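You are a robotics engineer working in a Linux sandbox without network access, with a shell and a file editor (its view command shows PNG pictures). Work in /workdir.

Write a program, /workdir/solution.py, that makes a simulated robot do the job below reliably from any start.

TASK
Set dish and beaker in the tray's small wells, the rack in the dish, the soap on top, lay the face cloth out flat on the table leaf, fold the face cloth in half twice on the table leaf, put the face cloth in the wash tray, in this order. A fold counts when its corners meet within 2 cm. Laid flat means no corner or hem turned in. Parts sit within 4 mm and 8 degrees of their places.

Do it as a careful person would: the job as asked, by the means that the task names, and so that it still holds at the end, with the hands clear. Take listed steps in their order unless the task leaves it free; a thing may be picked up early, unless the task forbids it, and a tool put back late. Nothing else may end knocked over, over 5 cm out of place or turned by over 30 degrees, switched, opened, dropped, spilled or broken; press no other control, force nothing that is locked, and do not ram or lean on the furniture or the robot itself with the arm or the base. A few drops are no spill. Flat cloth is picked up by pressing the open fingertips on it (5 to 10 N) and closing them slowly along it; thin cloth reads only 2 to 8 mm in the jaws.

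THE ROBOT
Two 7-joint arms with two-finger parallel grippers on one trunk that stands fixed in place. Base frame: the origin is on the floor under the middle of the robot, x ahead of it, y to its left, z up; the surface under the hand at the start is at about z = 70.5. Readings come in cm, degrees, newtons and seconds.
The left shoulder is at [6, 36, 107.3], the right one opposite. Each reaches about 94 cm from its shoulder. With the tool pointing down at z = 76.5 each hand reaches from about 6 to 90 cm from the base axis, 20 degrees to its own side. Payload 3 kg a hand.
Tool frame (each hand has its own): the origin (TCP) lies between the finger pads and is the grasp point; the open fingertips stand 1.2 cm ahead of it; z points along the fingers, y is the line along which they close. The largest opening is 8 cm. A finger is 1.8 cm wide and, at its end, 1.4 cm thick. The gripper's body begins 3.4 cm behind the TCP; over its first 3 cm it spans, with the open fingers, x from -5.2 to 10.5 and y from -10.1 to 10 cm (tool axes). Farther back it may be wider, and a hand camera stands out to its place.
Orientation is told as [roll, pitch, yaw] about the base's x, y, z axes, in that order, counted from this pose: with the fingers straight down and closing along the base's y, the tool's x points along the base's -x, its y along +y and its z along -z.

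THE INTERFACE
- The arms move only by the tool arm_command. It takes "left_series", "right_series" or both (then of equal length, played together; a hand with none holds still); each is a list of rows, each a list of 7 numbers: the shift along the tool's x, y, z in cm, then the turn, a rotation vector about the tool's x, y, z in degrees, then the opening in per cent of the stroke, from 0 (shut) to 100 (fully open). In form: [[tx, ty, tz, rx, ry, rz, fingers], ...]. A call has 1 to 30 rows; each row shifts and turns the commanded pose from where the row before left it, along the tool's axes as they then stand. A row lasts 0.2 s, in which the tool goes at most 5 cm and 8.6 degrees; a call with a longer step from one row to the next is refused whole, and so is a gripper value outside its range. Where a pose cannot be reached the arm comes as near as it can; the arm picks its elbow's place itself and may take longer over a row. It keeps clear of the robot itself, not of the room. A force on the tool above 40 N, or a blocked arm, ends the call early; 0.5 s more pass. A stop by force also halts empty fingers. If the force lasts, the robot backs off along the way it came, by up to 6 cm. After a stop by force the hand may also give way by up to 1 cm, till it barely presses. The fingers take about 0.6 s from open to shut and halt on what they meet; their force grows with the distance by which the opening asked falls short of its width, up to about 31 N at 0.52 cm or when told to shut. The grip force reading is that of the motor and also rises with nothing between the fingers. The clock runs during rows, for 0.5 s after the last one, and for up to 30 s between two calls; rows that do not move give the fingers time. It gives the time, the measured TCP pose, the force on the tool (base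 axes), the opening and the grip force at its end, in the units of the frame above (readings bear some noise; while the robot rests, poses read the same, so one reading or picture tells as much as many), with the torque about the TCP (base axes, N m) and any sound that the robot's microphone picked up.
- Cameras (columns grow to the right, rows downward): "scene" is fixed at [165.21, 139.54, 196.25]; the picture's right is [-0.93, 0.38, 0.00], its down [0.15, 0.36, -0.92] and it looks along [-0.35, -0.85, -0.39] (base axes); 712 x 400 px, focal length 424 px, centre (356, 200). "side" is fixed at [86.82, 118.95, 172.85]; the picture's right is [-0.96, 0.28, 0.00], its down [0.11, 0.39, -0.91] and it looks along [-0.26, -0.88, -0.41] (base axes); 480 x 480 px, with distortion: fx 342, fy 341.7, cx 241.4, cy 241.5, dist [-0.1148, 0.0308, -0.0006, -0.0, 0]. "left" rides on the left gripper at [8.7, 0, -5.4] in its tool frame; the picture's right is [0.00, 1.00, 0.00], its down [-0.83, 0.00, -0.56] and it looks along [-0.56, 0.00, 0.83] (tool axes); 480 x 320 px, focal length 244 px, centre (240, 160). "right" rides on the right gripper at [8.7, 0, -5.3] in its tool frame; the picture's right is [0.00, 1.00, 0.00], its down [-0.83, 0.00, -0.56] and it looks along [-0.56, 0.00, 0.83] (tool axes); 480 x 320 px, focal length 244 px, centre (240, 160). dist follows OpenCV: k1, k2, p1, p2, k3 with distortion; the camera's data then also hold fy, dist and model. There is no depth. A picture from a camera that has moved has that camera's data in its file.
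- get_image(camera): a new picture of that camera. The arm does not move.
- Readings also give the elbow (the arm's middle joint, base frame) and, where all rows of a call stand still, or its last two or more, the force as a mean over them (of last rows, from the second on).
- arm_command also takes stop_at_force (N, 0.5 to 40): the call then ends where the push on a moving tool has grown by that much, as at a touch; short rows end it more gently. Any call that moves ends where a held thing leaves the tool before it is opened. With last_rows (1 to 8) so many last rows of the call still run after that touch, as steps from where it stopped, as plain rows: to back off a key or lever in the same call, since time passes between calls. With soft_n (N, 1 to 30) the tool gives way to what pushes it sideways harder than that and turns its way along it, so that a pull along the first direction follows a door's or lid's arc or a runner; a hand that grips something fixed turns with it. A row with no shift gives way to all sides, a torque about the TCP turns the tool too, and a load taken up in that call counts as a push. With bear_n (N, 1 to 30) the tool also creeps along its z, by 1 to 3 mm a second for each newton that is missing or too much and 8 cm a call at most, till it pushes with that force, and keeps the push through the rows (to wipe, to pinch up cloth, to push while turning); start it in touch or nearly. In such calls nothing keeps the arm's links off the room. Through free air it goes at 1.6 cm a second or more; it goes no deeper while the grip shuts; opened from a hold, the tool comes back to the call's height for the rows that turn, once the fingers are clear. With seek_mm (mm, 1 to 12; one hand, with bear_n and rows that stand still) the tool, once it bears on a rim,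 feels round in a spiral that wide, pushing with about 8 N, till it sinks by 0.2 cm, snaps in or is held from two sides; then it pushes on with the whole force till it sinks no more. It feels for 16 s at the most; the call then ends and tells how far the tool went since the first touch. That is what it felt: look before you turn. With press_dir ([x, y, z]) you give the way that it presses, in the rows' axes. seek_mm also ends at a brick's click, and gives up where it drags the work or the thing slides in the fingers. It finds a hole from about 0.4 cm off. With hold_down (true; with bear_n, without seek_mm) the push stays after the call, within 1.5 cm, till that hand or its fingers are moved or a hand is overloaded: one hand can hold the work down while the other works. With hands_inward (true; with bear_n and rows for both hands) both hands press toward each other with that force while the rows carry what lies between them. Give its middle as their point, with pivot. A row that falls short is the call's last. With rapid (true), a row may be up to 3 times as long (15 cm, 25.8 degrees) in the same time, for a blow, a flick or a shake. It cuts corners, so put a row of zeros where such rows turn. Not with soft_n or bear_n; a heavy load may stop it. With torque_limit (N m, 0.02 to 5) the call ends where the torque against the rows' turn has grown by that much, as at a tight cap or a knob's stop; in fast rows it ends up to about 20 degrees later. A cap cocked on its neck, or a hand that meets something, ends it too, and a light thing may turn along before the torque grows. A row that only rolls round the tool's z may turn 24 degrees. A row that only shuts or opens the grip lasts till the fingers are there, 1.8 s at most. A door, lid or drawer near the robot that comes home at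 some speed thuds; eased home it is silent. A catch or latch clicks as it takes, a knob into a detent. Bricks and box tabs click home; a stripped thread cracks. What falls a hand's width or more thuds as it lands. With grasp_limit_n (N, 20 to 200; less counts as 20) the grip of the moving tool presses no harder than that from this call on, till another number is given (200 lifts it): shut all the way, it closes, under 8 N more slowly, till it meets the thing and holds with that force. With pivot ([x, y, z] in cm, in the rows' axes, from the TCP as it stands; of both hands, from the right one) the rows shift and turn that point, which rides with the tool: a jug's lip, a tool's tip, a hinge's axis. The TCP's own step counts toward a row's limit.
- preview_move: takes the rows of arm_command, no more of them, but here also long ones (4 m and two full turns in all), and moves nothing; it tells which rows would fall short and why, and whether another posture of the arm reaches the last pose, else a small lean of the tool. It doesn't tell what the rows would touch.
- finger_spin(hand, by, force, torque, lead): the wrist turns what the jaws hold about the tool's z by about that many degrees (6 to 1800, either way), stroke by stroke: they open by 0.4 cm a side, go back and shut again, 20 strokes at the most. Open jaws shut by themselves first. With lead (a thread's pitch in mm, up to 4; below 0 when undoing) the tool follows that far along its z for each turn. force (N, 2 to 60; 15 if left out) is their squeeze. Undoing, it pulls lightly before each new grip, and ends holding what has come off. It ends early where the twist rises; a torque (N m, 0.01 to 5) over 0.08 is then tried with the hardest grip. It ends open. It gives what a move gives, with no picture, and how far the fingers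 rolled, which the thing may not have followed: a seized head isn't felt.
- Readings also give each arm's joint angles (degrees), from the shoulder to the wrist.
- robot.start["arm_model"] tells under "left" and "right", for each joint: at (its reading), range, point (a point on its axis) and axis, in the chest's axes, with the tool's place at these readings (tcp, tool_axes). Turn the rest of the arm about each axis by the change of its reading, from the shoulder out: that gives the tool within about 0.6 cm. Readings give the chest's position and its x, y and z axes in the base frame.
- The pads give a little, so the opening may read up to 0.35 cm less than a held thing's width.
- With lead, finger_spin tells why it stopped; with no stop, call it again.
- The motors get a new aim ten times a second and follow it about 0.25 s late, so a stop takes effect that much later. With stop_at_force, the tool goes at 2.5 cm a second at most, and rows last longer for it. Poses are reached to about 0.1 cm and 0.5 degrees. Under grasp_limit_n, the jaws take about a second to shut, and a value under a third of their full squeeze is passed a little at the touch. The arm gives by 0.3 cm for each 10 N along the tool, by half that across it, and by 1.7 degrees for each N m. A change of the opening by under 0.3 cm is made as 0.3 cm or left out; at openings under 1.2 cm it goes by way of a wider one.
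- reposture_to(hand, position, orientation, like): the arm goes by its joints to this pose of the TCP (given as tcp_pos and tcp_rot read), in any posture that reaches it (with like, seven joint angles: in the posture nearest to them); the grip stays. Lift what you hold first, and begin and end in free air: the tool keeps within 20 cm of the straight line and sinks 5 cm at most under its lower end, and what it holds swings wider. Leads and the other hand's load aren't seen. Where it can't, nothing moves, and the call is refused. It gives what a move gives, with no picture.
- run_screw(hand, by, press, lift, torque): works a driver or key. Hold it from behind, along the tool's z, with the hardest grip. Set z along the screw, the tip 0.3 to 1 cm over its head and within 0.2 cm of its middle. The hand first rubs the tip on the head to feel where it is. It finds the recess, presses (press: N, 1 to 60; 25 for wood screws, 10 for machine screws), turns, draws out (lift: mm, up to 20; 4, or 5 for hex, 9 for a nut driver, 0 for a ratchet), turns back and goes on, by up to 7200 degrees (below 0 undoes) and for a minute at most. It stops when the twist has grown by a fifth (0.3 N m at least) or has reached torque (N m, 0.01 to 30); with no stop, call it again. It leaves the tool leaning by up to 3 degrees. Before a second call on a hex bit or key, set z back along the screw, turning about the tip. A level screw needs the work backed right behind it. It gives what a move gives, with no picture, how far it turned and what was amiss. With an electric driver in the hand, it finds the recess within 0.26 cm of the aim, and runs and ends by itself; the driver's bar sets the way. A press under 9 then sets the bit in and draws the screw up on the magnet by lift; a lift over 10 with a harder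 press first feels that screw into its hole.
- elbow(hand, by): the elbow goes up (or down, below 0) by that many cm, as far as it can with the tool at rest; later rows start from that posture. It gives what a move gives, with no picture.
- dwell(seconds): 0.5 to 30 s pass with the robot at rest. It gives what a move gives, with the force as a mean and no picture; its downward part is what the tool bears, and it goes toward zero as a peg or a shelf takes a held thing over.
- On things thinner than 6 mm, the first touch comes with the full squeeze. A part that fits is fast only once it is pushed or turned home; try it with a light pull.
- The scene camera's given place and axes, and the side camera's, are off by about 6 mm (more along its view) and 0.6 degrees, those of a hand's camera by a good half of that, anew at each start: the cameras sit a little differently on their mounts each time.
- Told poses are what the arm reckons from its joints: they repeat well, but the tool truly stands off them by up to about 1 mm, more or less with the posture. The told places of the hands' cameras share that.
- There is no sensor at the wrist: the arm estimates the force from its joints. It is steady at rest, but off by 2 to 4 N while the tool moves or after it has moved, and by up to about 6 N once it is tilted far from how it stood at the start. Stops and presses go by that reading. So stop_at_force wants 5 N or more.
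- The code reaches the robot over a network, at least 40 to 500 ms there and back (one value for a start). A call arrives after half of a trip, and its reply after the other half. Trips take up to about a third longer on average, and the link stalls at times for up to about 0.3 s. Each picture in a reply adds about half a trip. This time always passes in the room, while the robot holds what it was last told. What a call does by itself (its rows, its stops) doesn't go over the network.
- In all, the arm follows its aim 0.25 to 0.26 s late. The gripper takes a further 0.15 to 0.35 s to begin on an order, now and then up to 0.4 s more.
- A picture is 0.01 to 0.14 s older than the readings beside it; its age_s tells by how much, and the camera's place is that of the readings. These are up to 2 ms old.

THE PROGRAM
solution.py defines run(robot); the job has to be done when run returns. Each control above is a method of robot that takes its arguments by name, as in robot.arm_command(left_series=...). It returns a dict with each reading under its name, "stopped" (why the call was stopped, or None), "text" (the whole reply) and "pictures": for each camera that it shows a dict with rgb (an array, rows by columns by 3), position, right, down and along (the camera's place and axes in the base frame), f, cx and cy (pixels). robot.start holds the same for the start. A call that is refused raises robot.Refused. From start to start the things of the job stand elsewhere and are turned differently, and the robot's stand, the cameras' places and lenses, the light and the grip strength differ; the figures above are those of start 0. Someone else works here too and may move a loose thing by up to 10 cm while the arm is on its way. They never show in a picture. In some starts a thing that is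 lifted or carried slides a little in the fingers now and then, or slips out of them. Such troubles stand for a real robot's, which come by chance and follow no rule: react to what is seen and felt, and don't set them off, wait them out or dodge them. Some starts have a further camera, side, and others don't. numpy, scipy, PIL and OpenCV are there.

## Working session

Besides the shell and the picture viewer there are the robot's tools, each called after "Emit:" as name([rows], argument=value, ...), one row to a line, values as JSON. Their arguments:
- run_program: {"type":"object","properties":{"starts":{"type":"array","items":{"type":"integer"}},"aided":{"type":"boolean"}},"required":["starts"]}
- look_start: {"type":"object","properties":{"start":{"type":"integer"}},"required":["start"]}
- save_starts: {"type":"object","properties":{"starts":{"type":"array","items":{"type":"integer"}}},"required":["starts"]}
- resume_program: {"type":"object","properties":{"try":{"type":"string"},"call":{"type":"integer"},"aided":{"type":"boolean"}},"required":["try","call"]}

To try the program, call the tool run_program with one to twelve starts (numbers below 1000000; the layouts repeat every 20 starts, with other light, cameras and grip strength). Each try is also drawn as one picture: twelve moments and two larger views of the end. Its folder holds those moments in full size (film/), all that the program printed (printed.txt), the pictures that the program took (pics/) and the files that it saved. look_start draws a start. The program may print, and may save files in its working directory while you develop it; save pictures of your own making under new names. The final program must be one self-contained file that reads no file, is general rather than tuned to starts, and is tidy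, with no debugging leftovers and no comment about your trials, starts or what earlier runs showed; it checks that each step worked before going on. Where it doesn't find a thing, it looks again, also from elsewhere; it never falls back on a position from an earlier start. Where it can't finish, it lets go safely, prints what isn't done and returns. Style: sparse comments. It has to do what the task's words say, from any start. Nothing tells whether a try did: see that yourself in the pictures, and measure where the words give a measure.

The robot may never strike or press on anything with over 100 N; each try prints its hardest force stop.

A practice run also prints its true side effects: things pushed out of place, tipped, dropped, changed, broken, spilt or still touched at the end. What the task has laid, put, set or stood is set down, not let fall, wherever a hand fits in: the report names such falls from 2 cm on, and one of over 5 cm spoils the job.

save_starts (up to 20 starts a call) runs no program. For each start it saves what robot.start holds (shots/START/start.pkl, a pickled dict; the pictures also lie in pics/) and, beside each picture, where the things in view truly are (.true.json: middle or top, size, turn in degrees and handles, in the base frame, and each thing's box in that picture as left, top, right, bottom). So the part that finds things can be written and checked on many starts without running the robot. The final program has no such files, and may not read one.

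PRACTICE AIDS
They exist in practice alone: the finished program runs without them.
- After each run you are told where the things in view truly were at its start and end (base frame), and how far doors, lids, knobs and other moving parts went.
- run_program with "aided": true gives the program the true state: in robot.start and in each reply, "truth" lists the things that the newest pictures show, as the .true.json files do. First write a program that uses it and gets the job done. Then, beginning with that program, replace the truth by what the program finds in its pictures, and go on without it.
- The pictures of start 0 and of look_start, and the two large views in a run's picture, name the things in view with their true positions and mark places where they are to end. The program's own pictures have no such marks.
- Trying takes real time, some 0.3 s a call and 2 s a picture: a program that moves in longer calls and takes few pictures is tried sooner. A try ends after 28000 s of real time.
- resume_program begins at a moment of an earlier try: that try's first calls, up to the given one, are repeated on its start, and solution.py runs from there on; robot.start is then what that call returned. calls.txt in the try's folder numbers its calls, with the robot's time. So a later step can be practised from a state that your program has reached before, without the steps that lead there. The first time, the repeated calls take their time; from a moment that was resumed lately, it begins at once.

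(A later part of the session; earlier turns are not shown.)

```bash
cd /workdir && cat src/10_vision.py src/40_cloth.py src/devwrap.py src/ecommon.py
```

```text
# ---------------------------------------------------------------- pictures

class Camera:
    """What is learnt about a hand camera: its mount's error and its colour cast."""

    def __init__(self):
        self.mount = np.zeros(6)
        self.cast = None

    def balanced(self, rgb):
        """The picture scaled so that the grey table reads (1, 1, 1)."""
        image = rgb.astype(np.float32)
        coarse = cv2.blur(image, (5, 5))[::3, ::3].reshape(-1, 3) + 1
        chroma = np.log(coarse[:, [0, 2]] / coarse[:, [1]])
        grey = bright = coarse[:, 1] > np.percentile(coarse[:, 1], 30)
        cast = np.zeros(2) if self.cast is None else self.cast
        for radius in (0.25, 0.15, 0.08, 0.05) if self.cast is None else (0.06,):
            near = bright & (np.linalg.norm(chroma - cast, axis=1) < radius)
            if near.sum() > 300:
                cast, grey = np.median(chroma[near], axis=0), near
        self.cast = cast if self.cast is None else 0.8 * self.cast + 0.2 * cast
        white = np.median(coarse[grey, 1]) * np.exp([self.cast[0], 0, self.cast[1]])
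        return image / white.astype(np.float32)


def sample(image, uv):
    """Bilinear samples of an image at an array of (column, row) points."""
    grid = uv.reshape(uv.shape[0], -1, 2).astype(np.float32)
    values = cv2.remap(image, grid, None, cv2.INTER_LINEAR)
    return values.reshape(uv.shape[:-1] + image.shape[2:])


class View:
    """A hand camera's picture; it follows later corrections of that camera's mount."""

    def __init__(self, picture, camera, gap):
        self.mount = camera.mount
        self.told_place = np.array(picture["position"], float)
        told = np.array([picture["right"], picture["down"], picture["along"]], float).T
        self.told_axes = Rotation.from_matrix(told).as_matrix()
        self.focal = picture["f"]
        self.centre = np.array([picture["cx"], picture["cy"]]) - 0.5
        self.image = camera.balanced(picture["rgb"])
        self.smooth = cv2.GaussianBlur(self.image, (0, 0), 0.9) + 0.02
        red, green, blue = np.log(self.smooth).transpose(2, 0, 1)
        self.hue = np.degrees(np.arctan2(blue - green, red - green))
        self.saturation = np.hypot(blue - green, red - green)
        rows, columns = np.indices(self.hue.shape)
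        fingers = (rows > self.centre[1] + 56) & (abs(columns - self.centre[0]) > 12.5 * gap - 18)
        self.clear = (~fingers).astype(np.float32)
        self.clear[:2] = self.clear[-2:] = self.clear[:, :2] = self.clear[:, -2:] = 0
        self.maps = {}

    def frame(self):
        spin = Rotation.from_rotvec(np.radians(self.mount[3:])).as_matrix()
        return self.told_place + self.told_axes @ self.mount[:3], self.told_axes @ spin

    @property
    def place(self):
        return self.frame()[0]

    def project(self, points):
        place, axes = self.frame()
        local = (np.asarray(points, float) - place) @ axes
        return self.centre + self.focal * local[..., :2] / np.maximum(local[..., 2:], 0.5)

    def colour(self, name):
        """How much each pixel has the named colour, from 0 to 1."""
        if name not in self.maps:
            if name == "grey":
                match = 2.5 - self.saturation / 0.08
            elif name == "cool":
                match = 1.2 - 4 * np.log(self.smooth[..., 0] / self.smooth[..., 2])
            else:
                hue, tolerance, least = COLOURS[name]
                match = np.clip(2.0 - 1.5 * abs(wrap(self.hue - hue)) / tolerance, 0, 1)
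                match *= np.clip(2.0 * self.saturation / least - 1.5, 0, 1)
            if name == "yellow":
                match *= np.clip((self.smooth[..., 0] - 0.4) * 6, 0, 1)
            self.maps[name] = np.clip(match, 0, 1).astype(np.float32)
        return self.maps[name]

    def without(self, shape, pose):
        """This view, with what the thing hides left out."""
        plan = outline(shape)[0] * 1.12
        body = np.vstack([np.c_[plan, np.full(len(plan), z)] for z in (0, shape.height)])
        hull = cv2.convexHull(self.project(pose.point(body)).astype(np.int32))
        view = copy(self)
        view.clear = cv2.fillConvexPoly(self.clear.copy(), hull, 0)
        return view


class Grid:
    """A top view of a patch of the table: rows run along x, columns along y."""

    def __init__(self, low, high, step):
        self.low, self.step = np.array(low[:2], float), step
        shape = np.ceil((np.array(high[:2]) - self.low) / step).astype(int) + 1
        self.xy = self.low + step * np.indices(shape).transpose(1, 2, 0)

    def cell(self, xy):
        return (np.asarray(xy)[..., :2] - self.low) / self.step

    def pixels(self, view, z):
        return view.project(np.dstack([self.xy, np.full(self.xy.shape[:2], z)]))

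    def merge(self, views, z, channel):
        """Mean of a channel over the views at height z, and how many views see each cell."""
        total = count = 0.0
        for view in views:
            uv = self.pixels(view, z)
            seen = sample(view.clear, uv)
            total, count = total + seen * sample(channel(view), uv), count + seen
        return total / np.maximum(count, 1e-3), count


# ---------------------------------------------------------------- rigid things

def outline(shape):
    """Points round the shape's plan, set in by its bevel, and their outward normals."""
    radius = shape.corner - shape.bevel
    half = np.array([shape.length, shape.width]) / 2 - shape.corner
    if half.max() < 0.01:
        normals = direction(np.arange(0, 360, 6.0)).T
        return radius * normals, normals
    points, normals = [], []
    for k, sign in product((0, 1), (1, -1)):
        normal = sign * np.eye(2)[k]
        reach = half[1 - k] - 0.15
        spots = np.linspace(-reach, reach, int(np.clip(7 * reach, 12, 36)))
        if shape.name == "rack" and k == 0:
            # Only the runners reach the rack's ends.
            spots = np.outer((1, -1), np.linspace(1.7, reach, 5)).ravel()
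        for s in spots:
            points.append(normal * (half[k] + radius) + s * np.eye(2)[1 - k])
            normals.append(normal)
    return np.array(points), np.array(normals)


def visible_edge(view, shape, pose):
    """The outline as this view sees it, in the thing's own axes, with image normals."""
    plan, normals = outline(shape)
    eye = (view.place - pose.foot) @ pose.axes
    facing = ((eye[:2] - plan) * normals).sum(axis=1)
    # Seen at a grazing angle, the tray's wall mirrors the table.
    keep = (facing < 0) | (facing > 0.35 * eye[2]) | (shape is not TRAY)
    plan, normals, wall_shows = plan[keep], normals[keep], facing[keep] > shape.bevel
    z = np.where(wall_shows & (not shape.glossy), shape.bevel, shape.height - shape.bevel)
    local = np.c_[plan, z]
    uv = view.project(pose.point(local))
    along = view.project(pose.point(local + 0.05 * np.c_[across(normals.T).T, 0 * z])) - uv
    outward = across(along.T).T / np.maximum(np.linalg.norm(along, axis=1, keepdims=True), 1e-9)
    rim = view.project(pose.point(local + 0.05 * np.c_[normals, 0 * z])) - uv
    outward *= np.sign((outward * rim).sum(axis=1, keepdims=True))
    bulge = view.focal * shape.bevel / np.linalg.norm(eye - local, axis=1)
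    return local, outward, bulge[:, None] * outward


def edge_strength(view, shape, line, profile):
    """Along lines that run outward: the contrast, and where the colours suit the thing's edge."""
    def change(values, gap):
        return values[:, 6 + gap:values.shape[1] - 6 + gap] - values[:, 6 - gap:-6 - gap]

    if shape.colour == "hole":
        light = np.log(profile.sum(axis=2) + 0.3)
        return change(light, 1), (sample(view.colour("tan"), line)[:, 12:] > 0.4) & (change(light, 5) > 0.15)
    own = sample(view.colour(shape.colour), line)
    slope = np.linalg.norm(change(profile, 1), axis=2)
    inside, outside = np.maximum(own[:, :-12], own[:, 2:-10]) > 0.4, own[:, 12:] < 0.4
    if shape.colour in ("blue", "tan"):
        warmth = (profile[..., 0] - profile[..., 2]) * (1 if shape.colour == "tan" else -1)
        slope += 2 * np.clip(-change(warmth, 1), -0.02, None)
        outside = (outside & (change(warmth, 4) < -0.015)) | (change(warmth, 4) < -0.075)
    return slope, inside & outside


def match_edge(view, shape, pose, reach):
    """Find the thing's edge within `reach` pixels of where the pose puts it."""
    local, outward, bulge = visible_edge(view, shape, pose)
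    uv = view.project(pose.point(local)) + bulge
    steps = np.arange(-reach - 3, reach + 3.1, 0.5)
    line = uv[:, None] + steps[:, None] * outward[:, None]
    aside = across(outward.T).T[:, None]
    profile = sum(sample(view.image, line + k * aside) for k in (-1, 0, 1)) / 3
    profile = ndimage.gaussian_filter1d(profile, 1.2, axis=1)
    slope, plausible = edge_strength(view, shape, line, profile)
    score, clear = slope * plausible, sample(view.clear, line)
    rows, best = np.arange(len(uv)), score[:, 1:-1].argmax(axis=1) + 1
    before, peak, after = (slope[rows, best + k] for k in (-1, 0, 1))
    shift = np.clip((after - before) / np.maximum(2 * (2 * peak - before - after), 1e-6), -1, 1)
    offset = steps[6:-6][best] + 0.5 * shift
    seen = clear[:, len(steps) // 2] > 0.99
    found = seen & (score[rows, best] > 0.05) & (clear[rows, best + 6] > 0.99)
    target = uv + offset[:, None] * outward - bulge
    return local[found], outward[found], target[found], offset[found], int(seen.sum())


def fit(pairs, poses, free=(0, 1, 5), mounts=(), reaches=(7, 4, 2.5), spread=None):
    """Fit poses (by shape) and camera mounts to the edges seen in (view, shape) pairs."""
    shapes, free = list(poses), list(free)
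    spread = np.array([3, 3, 3, 20, 20, 20] if spread is None else spread, float)

    def apply(x):
        for k, mount in enumerate(mounts):
            mount[:] = x[len(shapes) * len(free) + 6 * k:][:6]
        moved = {}
        for k, shape in enumerate(shapes):
            delta = np.zeros(6)
            delta[free] = x[k * len(free):][:len(free)]
            moved[shape] = poses[shape].nudged(delta)
        return moved

    def residuals(x, matches, softness):
        now = apply(x)
        misses = np.concatenate([((view.project(now[shape].point(local)) - target) * outward).sum(axis=1)
                                 for view, shape, (local, outward, target, _, _) in matches])
        return np.r_[np.sign(misses) * softness * np.sqrt(np.log1p((misses / softness) ** 2)), x / scale]

    scale = np.concatenate([spread[free]] * len(shapes) + [np.full(6, 0.3)] * len(mounts))
    x = np.concatenate([np.zeros(len(shapes) * len(free))] + [m.copy() for m in mounts])
    for reach in reaches:
        now = apply(x)
        matches = [(view, shape, match_edge(view, shape, now[shape], reach)) for view, shape in pairs]
        for softness in (reach / 2, reach / 6):
            x = least_squares(residuals, x, args=(matches, softness), x_scale=scale, max_nfev=10).x
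    return apply(x)


def support(views, shape, pose, within=1.3):
    """The share of the outline in view that lies on a matching edge, and the share in view."""
    matches = [match_edge(view, shape, pose, 3) for view in views]
    seen = sum(m[4] for m in matches)
    hits = sum(int((abs(m[3]) < within).sum()) for m in matches)
    return hits / max(seen, 1), max(m[4] for m in matches) / len(outline(shape)[0])


def footprint(shape, yaw, xy, margin=0.0):
    """Which of the offsets xy lie within the shape's plan, grown by a margin."""
    local = np.stack([xy @ direction(yaw), xy @ direction(yaw + 90)], axis=-1)
    half = np.array([shape.length, shape.width]) / 2 - shape.corner
    return np.linalg.norm(np.maximum(abs(local) - half, 0), axis=-1) < shape.corner + margin


def candidates(views, shape, low, high, base, count=3):
    """Likely poses on a level at height `base`, from a top view of the thing's colour."""
    step = 0.8 if shape is TRAY else 0.3
    size = int((np.hypot(shape.length, shape.width) / 2 + 1.5) / step)
    grid = Grid(np.array(low[:2]) - size * step, np.array(high[:2]) + size * step, step)
    top = base + shape.height
    colour, seen = grid.merge(views, top, lambda v: v.colour(shape.colour))
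    if shape.colour == "blue":
        dark, _ = grid.merge(views, top, lambda v: v.colour("blue") * (v.saturation > 0.85))
        colour = (colour + dark) / 2 if shape is BEAKER else colour - 0.3 * dark
    colour = (colour * (seen > 0.5)).astype(np.float32)
    offsets = step * (np.indices((2 * size + 1,) * 2).transpose(1, 2, 0) - size)
    yaws = [0] if shape is BEAKER else range(0, 180, 10)
    scores = []
    for yaw in yaws:
        body = footprint(shape, yaw, offsets)
        ring = footprint(shape, yaw, offsets, 1.4) & ~body
        kernel = body / body.sum() - 0.7 * ring / ring.sum()
        scores.append(cv2.filter2D(colour, -1, kernel.astype(np.float32)))
    scores = np.array(scores)
    scores[:, :size] = scores[:, -size:] = scores[:, :, :size] = scores[:, :, -size:] = -1
    found = []
    while len(found) < count and scores.max() > 0.2:
        k, i, j = np.unravel_index(scores.argmax(), scores.shape)
        found.append((scores[k, i, j], Pose(at(grid.xy[i, j], base), float(yaws[k]))))
        scores[:, np.linalg.norm(grid.xy - grid.xy[i, j], axis=2) < 0.45 * shape.width] = -1
    return found


def detect(views, shape, low, high, levels=(TABLE,), within=1.3, taken=()):
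    """The thing's pose within a box of the table, away from spots already taken, or None.

    With several levels to try, its height and tilt are fitted too.
    """
    best, best_score = None, 0.0
    pairs, free = [(view, shape) for view in views], range(6) if len(levels) > 1 else (0, 1, 5)
    for base in levels:
        for likeness, guess in candidates(views, shape, low, high, base):
            if any(dist(guess.foot, spot) < 3 for spot in taken):
                continue
            pose = fit(pairs, {shape: guess}, free, reaches=(9, 5, 3), spread=(3, 3, 1, 6, 6, 20))[shape]
            share, shown = support(views, shape, pose, within)
            if share >= 0.5 and shown > 0.5 and share + likeness / 2 > best_score:
                best, best_score = pose, share + likeness / 2
    return best


# ---------------------------------------------------------------- the face cloth

CLOTH_SIDE = 30.0
LAYER = 0.3
PINCH_OPENING = 3.8
PINCH_INSET = 2.2
TOUCH = TABLE + TIP + LAYER

# A convex point of the cloth's outline; `along` is its place on the way round.
Corner = namedtuple("Corner", "tip outward angle blunt along")


class Patch:
    """The cloth's outline on the table, as the views show it at height z."""

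    SPACING = 0.25

    def __init__(self, views, low, high, z=TABLE + LAYER):
        self.grid = Grid(low, high, 0.15)
        green, seen = self.grid.merge(views, z, lambda v: v.colour("green"))
        mask = cv2.GaussianBlur((green * (seen > 0.5)).astype(np.float32), (0, 0), 1) > 0.55
        contours = cv2.findContours(mask.astype(np.uint8), cv2.RETR_EXTERNAL, cv2.CHAIN_APPROX_NONE)[0]
        contour = max(contours, key=cv2.contourArea, default=np.zeros((1, 1, 2), np.int32))
        self.mask = cv2.fillPoly(np.zeros(mask.shape, np.uint8), [contour], 1) > 0
        self.area = self.mask.sum() * self.grid.step ** 2
        self.whole = bool((seen[ndimage.binary_dilation(self.mask, iterations=4)] > 0.5).all())
        self.middle = self.grid.xy[self.mask].mean(axis=0)
        points = self.grid.low + self.grid.step * contour[:, 0, ::-1]
        points = ndimage.gaussian_filter1d(points, 1.5, axis=0, mode="wrap")
        if (across(points.T).T * np.roll(points, -1, axis=0)).sum() < 0:
            points = points[::-1]
        closed = np.vstack([points, points[:1]])
        way = np.r_[0, np.cumsum(np.linalg.norm(np.diff(closed, axis=0), axis=1))]
        self.length = way[-1]
        steps = np.arange(0, self.length + 1e-6, self.SPACING)
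        self.points = np.c_[np.interp(steps, way, closed[:, 0]), np.interp(steps, way, closed[:, 1])]

    def point(self, along):
        return self.points[np.round(np.asarray(along) / self.SPACING).astype(int) % len(self.points)]

    def corner_at(self, along):
        """The outline near a place, described as two straight sides that meet."""
        sides = [self.point(along + sign * np.linspace(0.9, 3.0, 9)) for sign in (-1, 1)]
        back, ahead = (unit(side[-3:].mean(axis=0) - side[:3].mean(axis=0)) for side in sides)
        angle = wrap(heading(back) - heading(ahead) - 180) + 180
        outward = -direction(heading(ahead) + angle / 2)
        tip = self.point(along)
        gaps = [abs((side.mean(axis=0) - tip) @ across(way)) for side, way in zip(sides, (back, ahead))]
        return Corner(tip, outward, angle, sum(gaps) / 2, along)

    def corners(self, widest=140):
        """The outline's convex corners, in order round it."""
        along = np.arange(len(self.points)) * self.SPACING
        back, ahead = self.point(along - 1.25) - self.points, self.point(along + 1.25) - self.points
        bend = ndimage.gaussian_filter1d((across(ahead.T).T * (back + ahead)).sum(axis=1) * 0
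                                         + np.linalg.norm(back + ahead, axis=1)
                                         * np.sign((across(ahead.T).T * back).sum(axis=1)), 1, mode="wrap")
        peaks = (bend == ndimage.maximum_filter1d(bend, 15, mode="wrap")) & (bend > 0.5)
        return [corner for corner in map(self.corner_at, along[peaks]) if corner.angle < widest]


class Cloth:
    """Spreads, folds and stows the face cloth."""

    def __init__(self, arms, tray):
        self.arms, self.tray = arms, tray
        self.leaf = tray.foot[0] + 1.0
        self.home = np.array([self.leaf, tray.foot[1] - 33.0])
        self.middle = self.home - (8, -6)

    def patch(self, views, **options):
        return Patch(views, self.home - (34, 50), self.home + (30, 50), **options)

    def pinch(self, grips, opening=PINCH_OPENING):
        """Press the open fingertips on the cloth at these tool poses and close them along it."""
        arms = self.arms
        arms.opening.update({hand: opening for hand in grips})
        arms.travel({hand: (position - 3 * axes[:, 2], axes) for hand, (position, axes) in grips.items()},
                    height=TABLE + 11)
        arms.move({hand: [(position - 0.6 * axes[:, 2], axes)] for hand, (position, axes) in grips.items()},
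                  speed=1)
        arms.grip({hand: opening for hand in grips}, rows=4, bear_n=7)
        arms.grip({hand: 0 for hand in grips}, rows=3, bear_n=7)
        return {hand: arms.gap(hand) for hand in grips}


import pickle, time, sys
_T0=time.time()
_look=Arms.look
def _tag():
    f=sys._getframe(2); n=[]
    while f and len(n)<2:
        if f.f_code.co_name not in('<lambda>','<listcomp>'): n.append(f.f_code.co_name)
        f=f.f_back
    return '-'.join(n[::-1])
def look(self,hand):
    r=dict(self.robot.get_image(camera=hand)); self.n=getattr(self,'n',-1)+1
    r['last']={k:v for k,v in self.state.items() if k not in('pictures','truth')}; r['mount']=self.cameras[hand].mount.copy(); r['cast']=self.cameras[hand].cast
    r['truth']=[t for t in r.get('truth',[]) if t['name'] not in('cotton wipe','small drawer')]
    self.truth=r['truth']
    pickle.dump(r,open('L%03d_%s_%s.pkl'%(self.n,hand[0],_tag()),'wb'))
    log('look',self.n,hand,_tag(),[(t['own_corners'],t['lies_open'],t['top_z']) for t in r['truth'] if t['name']=='face cloth'] if CLOTHLOG[0] else '')
    return View(r['pictures'][hand],self.cameras[hand],self.gap(hand))
Arms.look=look
CLOTHLOG=[False]
_LOG=open('log.txt','a')
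def log(*a):
    print(*[np.round(x,2).tolist() if isinstance(x,(np.ndarray,float)) else x for x in a],file=_LOG,flush=True)
_send=Arms.send
def send(self,rows,**o):
    ok=_send(self,rows,**o); s=self.state
    log('  t%.0f'%s['clock'],_tag(),len(next(iter(rows.values()))),o or '',*[(h[0],s[h+'_tcp_pos'],s[h+'_tcp_rot'],s[h+'_force'],s[h+'_finger_gap']) for h in rows],(s['stopped'] or '')[:90],*[l for l in s['text'].split('\n') if any(k in l for k in('sound','short','heard','reach'))])
    return ok
Arms.send=send
def true_thing(arms,name,key='centre'):
    for t in arms.truth:
        if t['name']==name and key in t: return t
CLOTHLOG[0]=True
def tool_out(d,pitch=0): return tool_axes(heading(d)+180,pitch)
def tc(arms): return np.array(true_thing(arms,'face cloth','own_corners')['own_corners'])
def arc(start,end,z_end,peak,n=10):
    out=[]
    for t in np.linspace(0,np.pi,n+1)[1:]:
        s=(1-np.cos(t))/2; s=0.5*s+0.5*t/np.pi
        out.append(at(start[:2]+s*(end[:2]-start[:2]),start[2]+s*(z_end-start[2])+peak*np.sin(t)))
    return out
```

```bash
cd /workdir && cat src/30_parts.py; cat src/e6.py src/e7.py
```

```text
# ---------------------------------------------------------------- the small parts

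# A seat's spot in the tray, its floor and rim over the table, and the thing that forms it.
Seat = namedtuple("Seat", "spot floor rim socket")
SEATS = {
    DISH: Seat((10.4, 4.04), 0.6, 2.0, OBLONG_WELL),
    BEAKER: Seat((10.4, -5.7), 0.6, 2.0, ROUND_WELL),
    RACK: Seat((10.4, 4.04), 1.8, 3.0, DISH),
    SOAP: Seat((10.4, 4.04), 3.4, 3.4, DISH),
}
# Height of the TCP over a part's underside when it is gripped.
GRIP_HEIGHT = {DISH: 2.15, BEAKER: 5.7, RACK: 1.7, SOAP: 1.55}
WELL_FLOOR = TABLE + 0.6
LARGE_WELL = (-4.0, 0.0)
LEVELS = (TABLE, WELL_FLOOR + 0.3, TABLE + 2.0, TABLE + 3.2)
BODY_HEIGHT = 3.4


def box_distance(points, low, high):
    """Distance of points from a box in the plane; below 0 inside it."""
    beyond = np.maximum(np.array(low) - points[..., :2], points[..., :2] - np.array(high))
    return np.linalg.norm(np.maximum(beyond, 0), axis=-1) + np.minimum(beyond.max(axis=-1), 0)


def route(start, goal, toll):
    """The cheapest smooth way between two points of the plane, given a toll for each spot."""
    count = max(2, int(dist(start, goal) / 1.5))
    aside = np.arange(-20, 20.1, 0.5)
    spots = np.linspace(start, goal, count + 1)[:, None] + aside[:, None] * across(unit(goal - start))
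    steps = np.hypot(dist(start, goal) / count, aside[:, None] - aside)
    steps[steps > 4.5] = 1e6
    cost, choices = np.where(aside == 0, 0, 1e6), []
    for tolls in toll(spots[1:]):
        options = cost + steps * (1 + tolls[:, None])
        choices.append(options.argmin(axis=1))
        cost = options.min(axis=1)
    lanes = [len(aside) // 2]
    for choice in reversed(choices):
        lanes.insert(0, choice[lanes[0]])
    way = spots[np.arange(count + 1), lanes]
    way[1:-1] = (way[:-2] + 2 * way[1:-1] + way[2:]) / 4
    return way


class Parts:
    """Finds the tray and the small parts, and puts each part in its seat."""

    def __init__(self, arms):
        self.arms = arms
        self.poses = {}
        self.seated = []
        self.cloth = np.zeros((0, 2))

    @property
    def tray(self):
        return self.poses[TRAY]

    def seat_pose(self, shape, height=None):
        seat = SEATS[shape]
        return Pose(self.tray.point([*seat.spot, seat.floor if height is None else height]),
                    self.tray.yaw - 90)

    # ---- finding

    def find_tray(self):
        """Find the tray, and calibrate the left camera on it."""
        arms = self.arms
        for spot in ((57, 18), (52, 32), (62, 0), (50, -15)):
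            views = [arms.inspect("left", at(spot, TABLE), 49)]
            tray = detect(views, TRAY, np.subtract(spot, 22), np.add(spot, 26), within=3)
            if tray is None:
                continue
            views += [arms.inspect("left", tray.foot + (ahead, 0, 0), distance, yaw, pitch)
                      for ahead, distance, yaw, pitch in ((4, 30, 0, 20), (0, 30, -90, 20), (2, 34, -170, 5))]
            tray = fit([(view, TRAY) for view in views], {TRAY: Pose(tray.foot, wrap(tray.yaw, 180))},
                       mounts=[arms.cameras["left"].mount], reaches=(10, 5, 3, 2))[TRAY]
            if support(views, TRAY, tray)[0] > 0.6:
                self.poses[TRAY] = tray
                return
        raise Failed("the tray was not found")

    def survey(self):
        """Find the parts, and calibrate the right camera on them."""
        arms = self.arms
        self.find_tray()
        middle = self.tray.foot + (6, -28, 0)
        views = [arms.inspect("left", middle, 32, -90, 13), arms.inspect("left", middle, 40)]
        for shape in SEATS:
            pose = detect(views, shape, middle - (20, 32, 0), middle + (16, 20, 0))
            if pose is not None:
                self.poses[shape] = pose
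        grid = Grid(middle - (35, 35, 0), middle + (15, 30, 0), 1.0)
        green, seen = grid.merge(views, TABLE + 2, lambda v: v.colour("green"))
        self.cloth = grid.xy[ndimage.binary_erosion((green > 0.4) & (seen > 0.5), iterations=2)]
        found = {shape: pose for shape, pose in self.poses.items() if shape is not TRAY}
        if len(found) > 1:
            middle = at(np.mean([pose.foot for pose in found.values()], axis=0), TABLE)
            views += [arms.inspect("right", middle, 36), arms.inspect("right", middle, 30, 90, 13)]
            self.poses.update(fit(list(product(views, found)), found,
                                  mounts=[arms.cameras["right"].mount], reaches=(9, 5, 3, 2)))

    def find(self, shape):
        """Look for a part, first where it was last seen, then along the leaf."""
        spots = [(self.poses.pop(shape).foot, 28)] if shape in self.poses else []
        spots += [(self.tray.foot + (4, y, 0), 38) for y in (-22, 0, -46, -70)]
        taken = [self.poses[other].foot for other in self.seated if other.colour == shape.colour]
        for spot, distance in spots:
            hand = "left" if spot[1] > -8 else "right"
            views = [self.arms.inspect(hand, at(spot, TABLE), distance, yaw, pitch)
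                     for yaw, pitch in ((0, NADIR_PITCH), (-70 * SIDE[hand], 13))]
            pose = detect(views, shape, spot - 0.55 * distance, spot + 0.55 * distance, LEVELS, taken=taken)
            if pose is not None:
                self.poses[shape] = self.settled(views, shape, pose)
                return
        raise Failed(f"the {shape.name} was not found")

    def settled(self, views, shape, pose):
        """The pose put level on a known floor, if it is near enough to one."""
        floor = min((TABLE, WELL_FLOOR, TABLE + TRAY.height), key=lambda z: abs(z - pose.foot[2]))
        if box_distance((pose.foot - self.tray.foot) @ self.tray.axes, (-14.5, -10.5), (14.5, 10.5)) > 0:
            floor = TABLE
        if pose.tilt > 12 or abs(floor - pose.foot[2]) > 0.5:
            return pose
        return fit([(view, shape) for view in views], {shape: Pose(at(pose.foot, floor), pose.yaw)})[shape]

    # ---- gripping

    def clearance(self, shape, position, axes):
        """Least distance between the other things and the gripper, opened for this part."""
        least = 20.0
        for other, pose in self.poses.items():
            plan = outline(other)[0]
            points = (pose.point(np.c_[plan, np.full(len(plan), other.height)]) - position) @ axes
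            rise = -points[:, 2].min()
            if other is shape or rise < -TIP:
                continue
            span = shape.width / 2 + 2.2 + max(rise, 0)
            low, high = ((-5.2, -10.1), (10.5, 10.1)) if rise > BODY_HEIGHT - 0.4 else ((-1, -span), (1, span))
            least = min(least, box_distance(points, low, high).min())
        return least

    def grasp(self, hand, shape, pose):
        """The best tool pose for gripping a part, how far it is out of reach, and its clearance."""
        position = pose.point([0, 0, GRIP_HEIGHT[shape]])
        options = []
        for yaw in range(0, 360, 15) if shape is BEAKER else (0, 180):
            axes = pose.axes @ tool_axes(yaw)
            reach = max(strain(hand, position + rise * UP, axes) for rise in (0, 8))
            room = self.clearance(shape, position, axes)
            detour = abs(twist(hand, position, axes) + 90 * SIDE[hand]) / 100
            cost = 20 * max(reach, 0) + 10 * max(0.3 - room, 0) - min(room, 2) + detour
            options.append((cost, (position, axes), reach, room))
        return min(options, key=lambda option: option[0])[1:]

    def holds(self, hand, shape):
        return abs(self.arms.gap(hand) - shape.width + 0.1) < 0.45

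    def pick(self, hand, shape):
        """Grip a part where it lies. False if it isn't there or isn't held."""
        arms, pose = self.arms, self.poses[shape]
        position, axes = self.grasp(hand, shape, pose)[0]
        arms.opening[hand] = STROKE
        over = shape.height - GRIP_HEIGHT[shape]
        arms.go(hand, (position - (over + 7) * axes[:, 2], axes))
        for _ in range(2):
            view = arms.look(hand)
            pose = fit([(view, shape)], {shape: pose}, reaches=(12, 6, 3))[shape]
            if support([view], shape, pose, 3)[0] < 0.45:
                return False
            self.poses[shape] = pose
            position = pose.point([0, 0, GRIP_HEIGHT[shape]])
            if shape is not BEAKER:
                axes = pose.axes @ tool_axes(0 if axes[:, 1] @ pose.axes[:, 1] > 0 else 180)
            arms.opening[hand] = shape.width + 1.2
            if not arms.move({hand: [(position - (over + 3) * axes[:, 2], axes)]}, speed=2):
                return False
        if any(arms.move({hand: [(position, axes)]}, speed=0.5, ease=0, stop_at_force=limit)
               or arms.pose(hand)[0][2] < position[2] + 0.35 for limit in (7, 8)):
            arms.grip({hand: 0}, rows=4)
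            if self.holds(hand, shape):
                return True
        self.release(hand, shape)
        return False

    def release(self, hand, shape):
        arms = self.arms
        arms.grip({hand: shape.width + 1.0})
        position, axes = arms.pose(hand)
        arms.move({hand: [(position + 3.5 * UP, axes)]}, speed=1.5)
        arms.opening[hand] = STROKE
        arms.shift({hand: (shape.height - GRIP_HEIGHT[shape] + 4) * UP})

    def in_hand(self, hand, shape, below):
        """The pose of a part held level, `below` the TCP."""
        position, axes = self.arms.pose(hand)
        return Pose(position - below * UP, heading(axes[:, 1]) - 90)

    def carry(self, hand, shape, goal):
        """Take a held part low over the table, round the beaker and the cloth, to above a pose."""
        arms = self.arms
        position, axes = arms.pose(hand)
        height = max(goal.foot[2] + 1 + GRIP_HEIGHT[shape], TABLE + 3.1 + GRIP_HEIGHT[shape],
                     WELL_FLOOR + BEAKER.height + 0.7 - BODY_HEIGHT, position[2] + 1.5)

        def toll(spots):
            cost = np.maximum(abs(spots[..., 0] - self.tray.foot[0] - 1) - 12, 0)
            if shape is not BEAKER and BEAKER in self.poses:
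                cost += 3 * np.maximum(11 - np.linalg.norm(spots - self.poses[BEAKER].foot[:2], axis=-1), 0)
            if len(self.cloth):
                gap = np.linalg.norm(spots[..., None, :] - self.cloth[::3], axis=-1).min(axis=-1)
                cost += 0.5 * np.maximum(5 - gap, 0)
            return cost

        way = route(position[:2], goal.foot[:2], toll)
        start, end = (at(position, height), axes), (at(goal.foot, height), tool_axes(goal.yaw))
        shares = np.clip(np.linspace(0, 1.3, len(way)), 0, 1)
        path = [(at(xy, height), blend(hand, start, end, share)[1]) for xy, share in zip(way, shares)]
        for leg, speed in (([start], 1.5), (path, 3.0)):
            arrived = arms.move({hand: leg}, speed=speed)
            if not (arrived and self.holds(hand, shape)):
                self.put_down(hand, shape)
                return False
            self.poses[shape] = self.in_hand(hand, shape, GRIP_HEIGHT[shape])
        return True

    def put_down(self, hand, shape):
        """Set down what is still held, wherever the hand is, and let go."""
        here = self.in_hand(hand, shape, GRIP_HEIGHT[shape])
        if self.holds(hand, shape):
            self.arms.lower(hand, TABLE + GRIP_HEIGHT[shape] - 0.1)
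        else:
            here.foot = (2 * here.foot + self.poses[shape].foot) / 3
        self.poses[shape] = here
        self.release(hand, shape)

    # ---- placing

    def free_spot(self, hand, shape):
        """A pose on the leaf where a part can wait, with room for the left hand to take it."""
        options = []
        for x, y, yaw in product(range(-6, 14, 2), range(-56, -16, 2), (-90, -45, 0, 45)):
            pose = Pose(self.tray.foot + (x, y, 0), float(yaw))
            position, axes = pose.point([0, 0, GRIP_HEIGHT[shape]]), tool_axes(yaw)
            reach = max(strain(h, position + 8 * UP, axes) for h in {hand, "left"})
            gaps = [dist(pose.foot, p.foot) - 5 for other, p in self.poses.items() if other is not shape]
            gaps += [np.linalg.norm(self.cloth - pose.foot[:2], axis=1).min(initial=20) - 2]
            cost = 5 * max(reach + 2, 0) + 2 * max(6 - min(gaps), 0) + abs(yaw) / 90
            options.append((cost + dist(pose.foot, self.poses[shape].foot) / 20, pose, position, axes))
        options.sort(key=lambda option: option[0])
        return min(options[:40], key=lambda option:
                   option[0] + 10 * max(1 - self.clearance(shape, *option[2:]), 0))[1]

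    def shift_part(self, hand, shape, goal):
        """Move a part to a waiting place."""
        if self.pick(hand, shape) and self.carry(hand, shape, goal):
            self.arms.lower(hand, goal.foot[2] + GRIP_HEIGHT[shape] - 0.05, speed=0.4)
            self.release(hand, shape)
            self.poses[shape] = goal
        else:
            self.find(shape)

    def socket(self, view, shape):
        """The well or dish that takes a part, as seen; None if the tray is no longer there."""
        tray = fit([(view, TRAY)], {TRAY: self.tray}, spread=(0.1, 0.1, 1, 1, 1, 0.03), reaches=(9, 5, 3))[TRAY]
        if support([view], TRAY, tray, 2.5)[0] < 0.4:
            return None
        self.poses[TRAY] = tray
        socket, expected = SEATS[shape].socket, self.seat_pose(shape, WELL_FLOOR - TABLE)
        seen = fit([(view, socket)], {socket: expected},
                   spread=(0.1, 0.1, 1, 1, 1, 0.3), reaches=(8, 4, 3))[socket]
        tray.foot += seen.foot - expected.foot
        return seen

    def misfit(self, shape, below):
        """From one picture: the held part's depth under the TCP, and its shift and turn to its seat."""
        view = self.arms.look("left")
        look = shape._replace(colour="cool", glossy=False) if shape.glossy else shape
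        guess = self.in_hand("left", shape, below)
        for slack in (0.3, 0.02):
            held = fit([(view, look)], {look: guess}, free=(0, 1, 2, 5),
                       spread=(1, 0.03, slack, 1, 1, 0.5), reaches=(22, 10, 5, 3))[look]
            if abs(held.foot[2] - guess.foot[2]) > 0.2:
                break
        seat = self.socket(view.without(shape, held), shape)
        if seat is None:
            return None
        return (below + guess.foot[2] - held.foot[2], at(seat.foot - held.foot, 0),
                0 if shape is BEAKER else wrap(seat.yaw - held.yaw, 180))

    def insert(self, shape):
        """Line the held part up by sight and lower it into its seat. False if it won't go in."""
        arms, seat, below = self.arms, SEATS[shape], GRIP_HEIGHT[shape]
        rim = TABLE + seat.rim
        for _ in range(6):
            position, axes = arms.pose("left")
            arms.move({"left": [(at(position, rim + below + 1), axes)]}, speed=1, settle=1)
            misfit = self.misfit(shape, below) if self.holds("left", shape) else None
            if misfit is None:
                return False
            below, shift, spin = misfit
            position, axes = arms.pose("left")
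            arms.move({"left": [(position + shift, turn(UP, spin) @ axes)]}, speed=1, ease=0)
            if np.linalg.norm(shift) > 0.4:
                continue
            end = max(TABLE + seat.floor + below - 0.05, rim + TIP + 0.05)
            if arms.lower("left", end, speed=0.25) < (0.8 if shape is SOAP else 0.5 * (rim + below - end)):
                return True
        return False

    def sits(self, shape):
        """Whether the part is seen in its seat, from where the left hand stands."""
        view, seat = self.arms.look("left"), self.seat_pose(shape)
        # Only the top of the rack shows over the dish's rim.
        sunk = 1.2 if shape is RACK else 0.0
        look = shape._replace(height=shape.height - sunk)
        pose = fit([(view, look)], {look: Pose(seat.foot + sunk * UP, seat.axes)}, reaches=(9, 5, 3))[look]
        self.poses[shape] = Pose(pose.foot - sunk * UP, pose.axes)
        if shape is SOAP:
            seat = self.socket(view.without(shape, pose), shape) or seat
        square = shape is BEAKER or abs(wrap(pose.yaw - seat.yaw, 180)) < 5
        near = dist(pose.foot, seat.foot) < (0.3 if shape is SOAP else 0.4)
        return support([view], look, pose, 2)[0] > 0.5 and near and square

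    def seat(self, shape):
        if shape not in self.poses:
            self.find(shape)
        for _ in range(10):
            _, reach, room = self.grasp("left", shape, self.poses[shape])
            if reach > 0 and self.grasp("right", shape, self.poses[shape])[1] < reach:
                self.shift_part("right", shape, self.free_spot("right", shape))
            elif room < 0.3 and self.beaker_in_way(shape):
                self.shift_part("left", BEAKER, Pose(self.tray.point([-5, 1, WELL_FLOOR - TABLE]), -90.0))
            elif not (self.pick("left", shape)
                      and self.carry("left", shape, self.seat_pose(shape, SEATS[shape].rim))):
                self.find(shape)
            elif self.insert(shape):
                self.release("left", shape)
                if self.sits(shape):
                    self.seated.append(shape)
                    return
                self.find(shape)
            else:
                if self.holds("left", shape):
                    self.carry("left", shape, Pose(self.tray.point([*LARGE_WELL, 2]), -90.0))
                self.put_down("left", shape)
                self.find_tray()
                self.find(shape)
        raise Failed(f"the {shape.name} could not be seated")

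    def beaker_in_way(self, shape):
        return (shape is DISH and BEAKER in self.poses and self.poses[BEAKER].foot[2] < TABLE + 0.3
                and dist(self.poses[BEAKER].foot, self.poses[DISH].foot) < 18)


CLOTHLOG[0]=True
def scene(robot,tag):
    r=robot.get_image(camera='scene'); cv2.imwrite('S_%s.png'%tag,r['pictures']['scene']['rgb'][60:340,150:560,::-1])
    t=[t for t in r.get('truth',[]) if t['name']=='face cloth']
    log('scene',tag,[(x['own_corners'],x['lies_open']) for x in t])
def tool_out(d): return tool_axes(heading(d)+180)
def run(robot):
    arms=Arms(robot); arms.truth=[]
    v=arms.inspect('left',np.array([48,0,TABLE]),48)
    tray=Pose(at(true_thing(arms,'wash tray','top')['top'],TABLE)+(4,0,0),0.)
    cl=Cloth(arms,tray); X,Y=cl.home
    C=np.array(true_thing(arms,'face cloth','own_corners')['own_corners'])
    v=arms.inspect('right',at(C.mean(0),TABLE),36)
    P=cl.patch([v]); cs=P.corners(); log([(c.tip.round(1).tolist(),int(c.angle),round(c.blunt,2)) for c in cs])
    near=lambda k:min(cs,key=lambda c:dist(c.tip,C[k]))
    k=3 if C[3][2]<71.3 else 1
    a=near(2); d=C[2]-at(a.tip,C[2][2]); log('k',k,'err',d)
    log(cl.pinch({'right':(at(C[2][:2]-PINCH_INSET*a.outward,TOUCH),tool_out(a.outward))}))
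    arms.look('right')
    p,ax=arms.pose('right'); away=unit(C[2][:2]-C[k][:2])
    arms.move({'right':[(p+4*UP,ax),(at(p[:2]+away*max(0,24-dist(C[2],C[k])),p[2]+5),ax)]},speed=2)
    arms.opening['left']=STROKE
    arms.travel({'left':camera_pose(at(C[k],TABLE),-60,10,26)}); v=arms.look('left')
    C=np.array(true_thing(arms,'face cloth','own_corners')['own_corners']); cs=cl.patch([v]).corners(); b=near(k)
    log('err',C[k][:2]-b.tip,b)
    log(cl.pinch({'left':(at(C[k][:2]-PINCH_INSET*b.outward,TOUCH),tool_out(b.outward))}))
    arms.look('left')
    s=1 if k==3 else -1   # direction of the sweep
    def both(x,z,w): return {h:(np.array([x,Y+SIDE[h]*w/2,z]),tool_out(np.array([s,SIDE[h]]))) for h in HANDS}
    def go(*ways,**o): return arms.move({h:[both(*w)[h] for w in ways] for h in HANDS},**o)
    arms.shift({'left':UP*20,'right':UP*16},speed=3)
    go((X-s*17,104,22),speed=3); scene(robot,'hang')
    for w in(24,25,26,26.5,27):
        go((X-s*17,104,w),speed=1,settle=2)
    scene(robot,'taut'); arms.look('left'); arms.look('right')
    go((X-s*17,104,26.3),(X-s*14,99,26.3),(X+s*10,75,26.3),(X+s*13.4,72.8,26.3),speed=2.2); scene(robot,'laid')
    arms.look('left'); arms.look('right')
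    arms.grip({h:PINCH_OPENING for h in HANDS},rows=4)
    arms.shift({h:UP*6 for h in HANDS},speed=2); arms.look('left'); arms.look('right')
    arms.inspect('right',at(cl.home,TABLE),40)
    print('done',arms.state['clock'],time.time()-_T0)
def run(robot):
    arms=Arms(robot); arms.truth=[]
    cl=Cloth(arms,Pose((59.5,21.5,TABLE),0.)); X,Y=cl.home
    arms.look('right'); C=tc(arms)   # 0 near left,1 near right,2 far right,3 far left
    G={'left':(at(C[3][:2]-(1.55,1.55),TOUCH),tool_out(np.array([1,1.]))),'right':(at(C[2][:2]-(1.7,-1.6),TOUCH),tool_out(np.array([0,-1.])))}
    log(cl.pinch(G)); arms.look('left'); arms.look('right')
    E={'left':C[0][:2]+(1.55+1,-1.55),'right':C[1][:2]+(1.7+1,1.6)}
    P={h:[(p,G[h][1]) for p in arc(arms.pose(h)[0],E[h],TOUCH+1.3,11)] for h in HANDS}
    arms.move(P,speed=2.2); arms.look('left'); arms.look('right')
    arms.grip({h:3 for h in HANDS},rows=1)
    arms.shift({h:UP*7 for h in HANDS},speed=2); arms.look('left'); arms.look('right')
    arms.inspect('right',at(cl.home-(7,0),TABLE),32); C=tc(arms)
    # fold 2: the -y end over to +y
    xf=(C[1][0]+C[2][0])/2+14.5
    G={'right':(at((max(C[1][0],C[2][0])+1.8,max(C[1][1],C[2][1])+2.4),TOUCH+.3),tool_out(np.array([-1.,0]),-15)),'left':(at((xf-2,C[1][1]+2.4),TOUCH+.3),tool_out(np.array([1.,0]),-10))}
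    log(cl.pinch(G,5.0)); arms.look('left'); arms.look('right')
    P={h:[(p,G[h][1]) for p in arc(arms.pose(h)[0],np.array([G[h][0][0],C[0][1]-3.4]),TOUCH+2,10.5)] for h in HANDS}
    arms.move({h:P[h][:3] for h in HANDS},speed=2.2);arms.look('left'); arms.look('right')
    arms.move({h:P[h][3:] for h in HANDS},speed=2.2); arms.look('left'); arms.look('right')
    arms.grip({h:4 for h in HANDS},rows=1)
    arms.shift({h:UP*7 for h in HANDS},speed=2); arms.look('left'); arms.look('right')
    arms.inspect('left',at(cl.home+(-7,7),TABLE),26)
    print('done',arms.state['clock'],time.time()-_T0)
```

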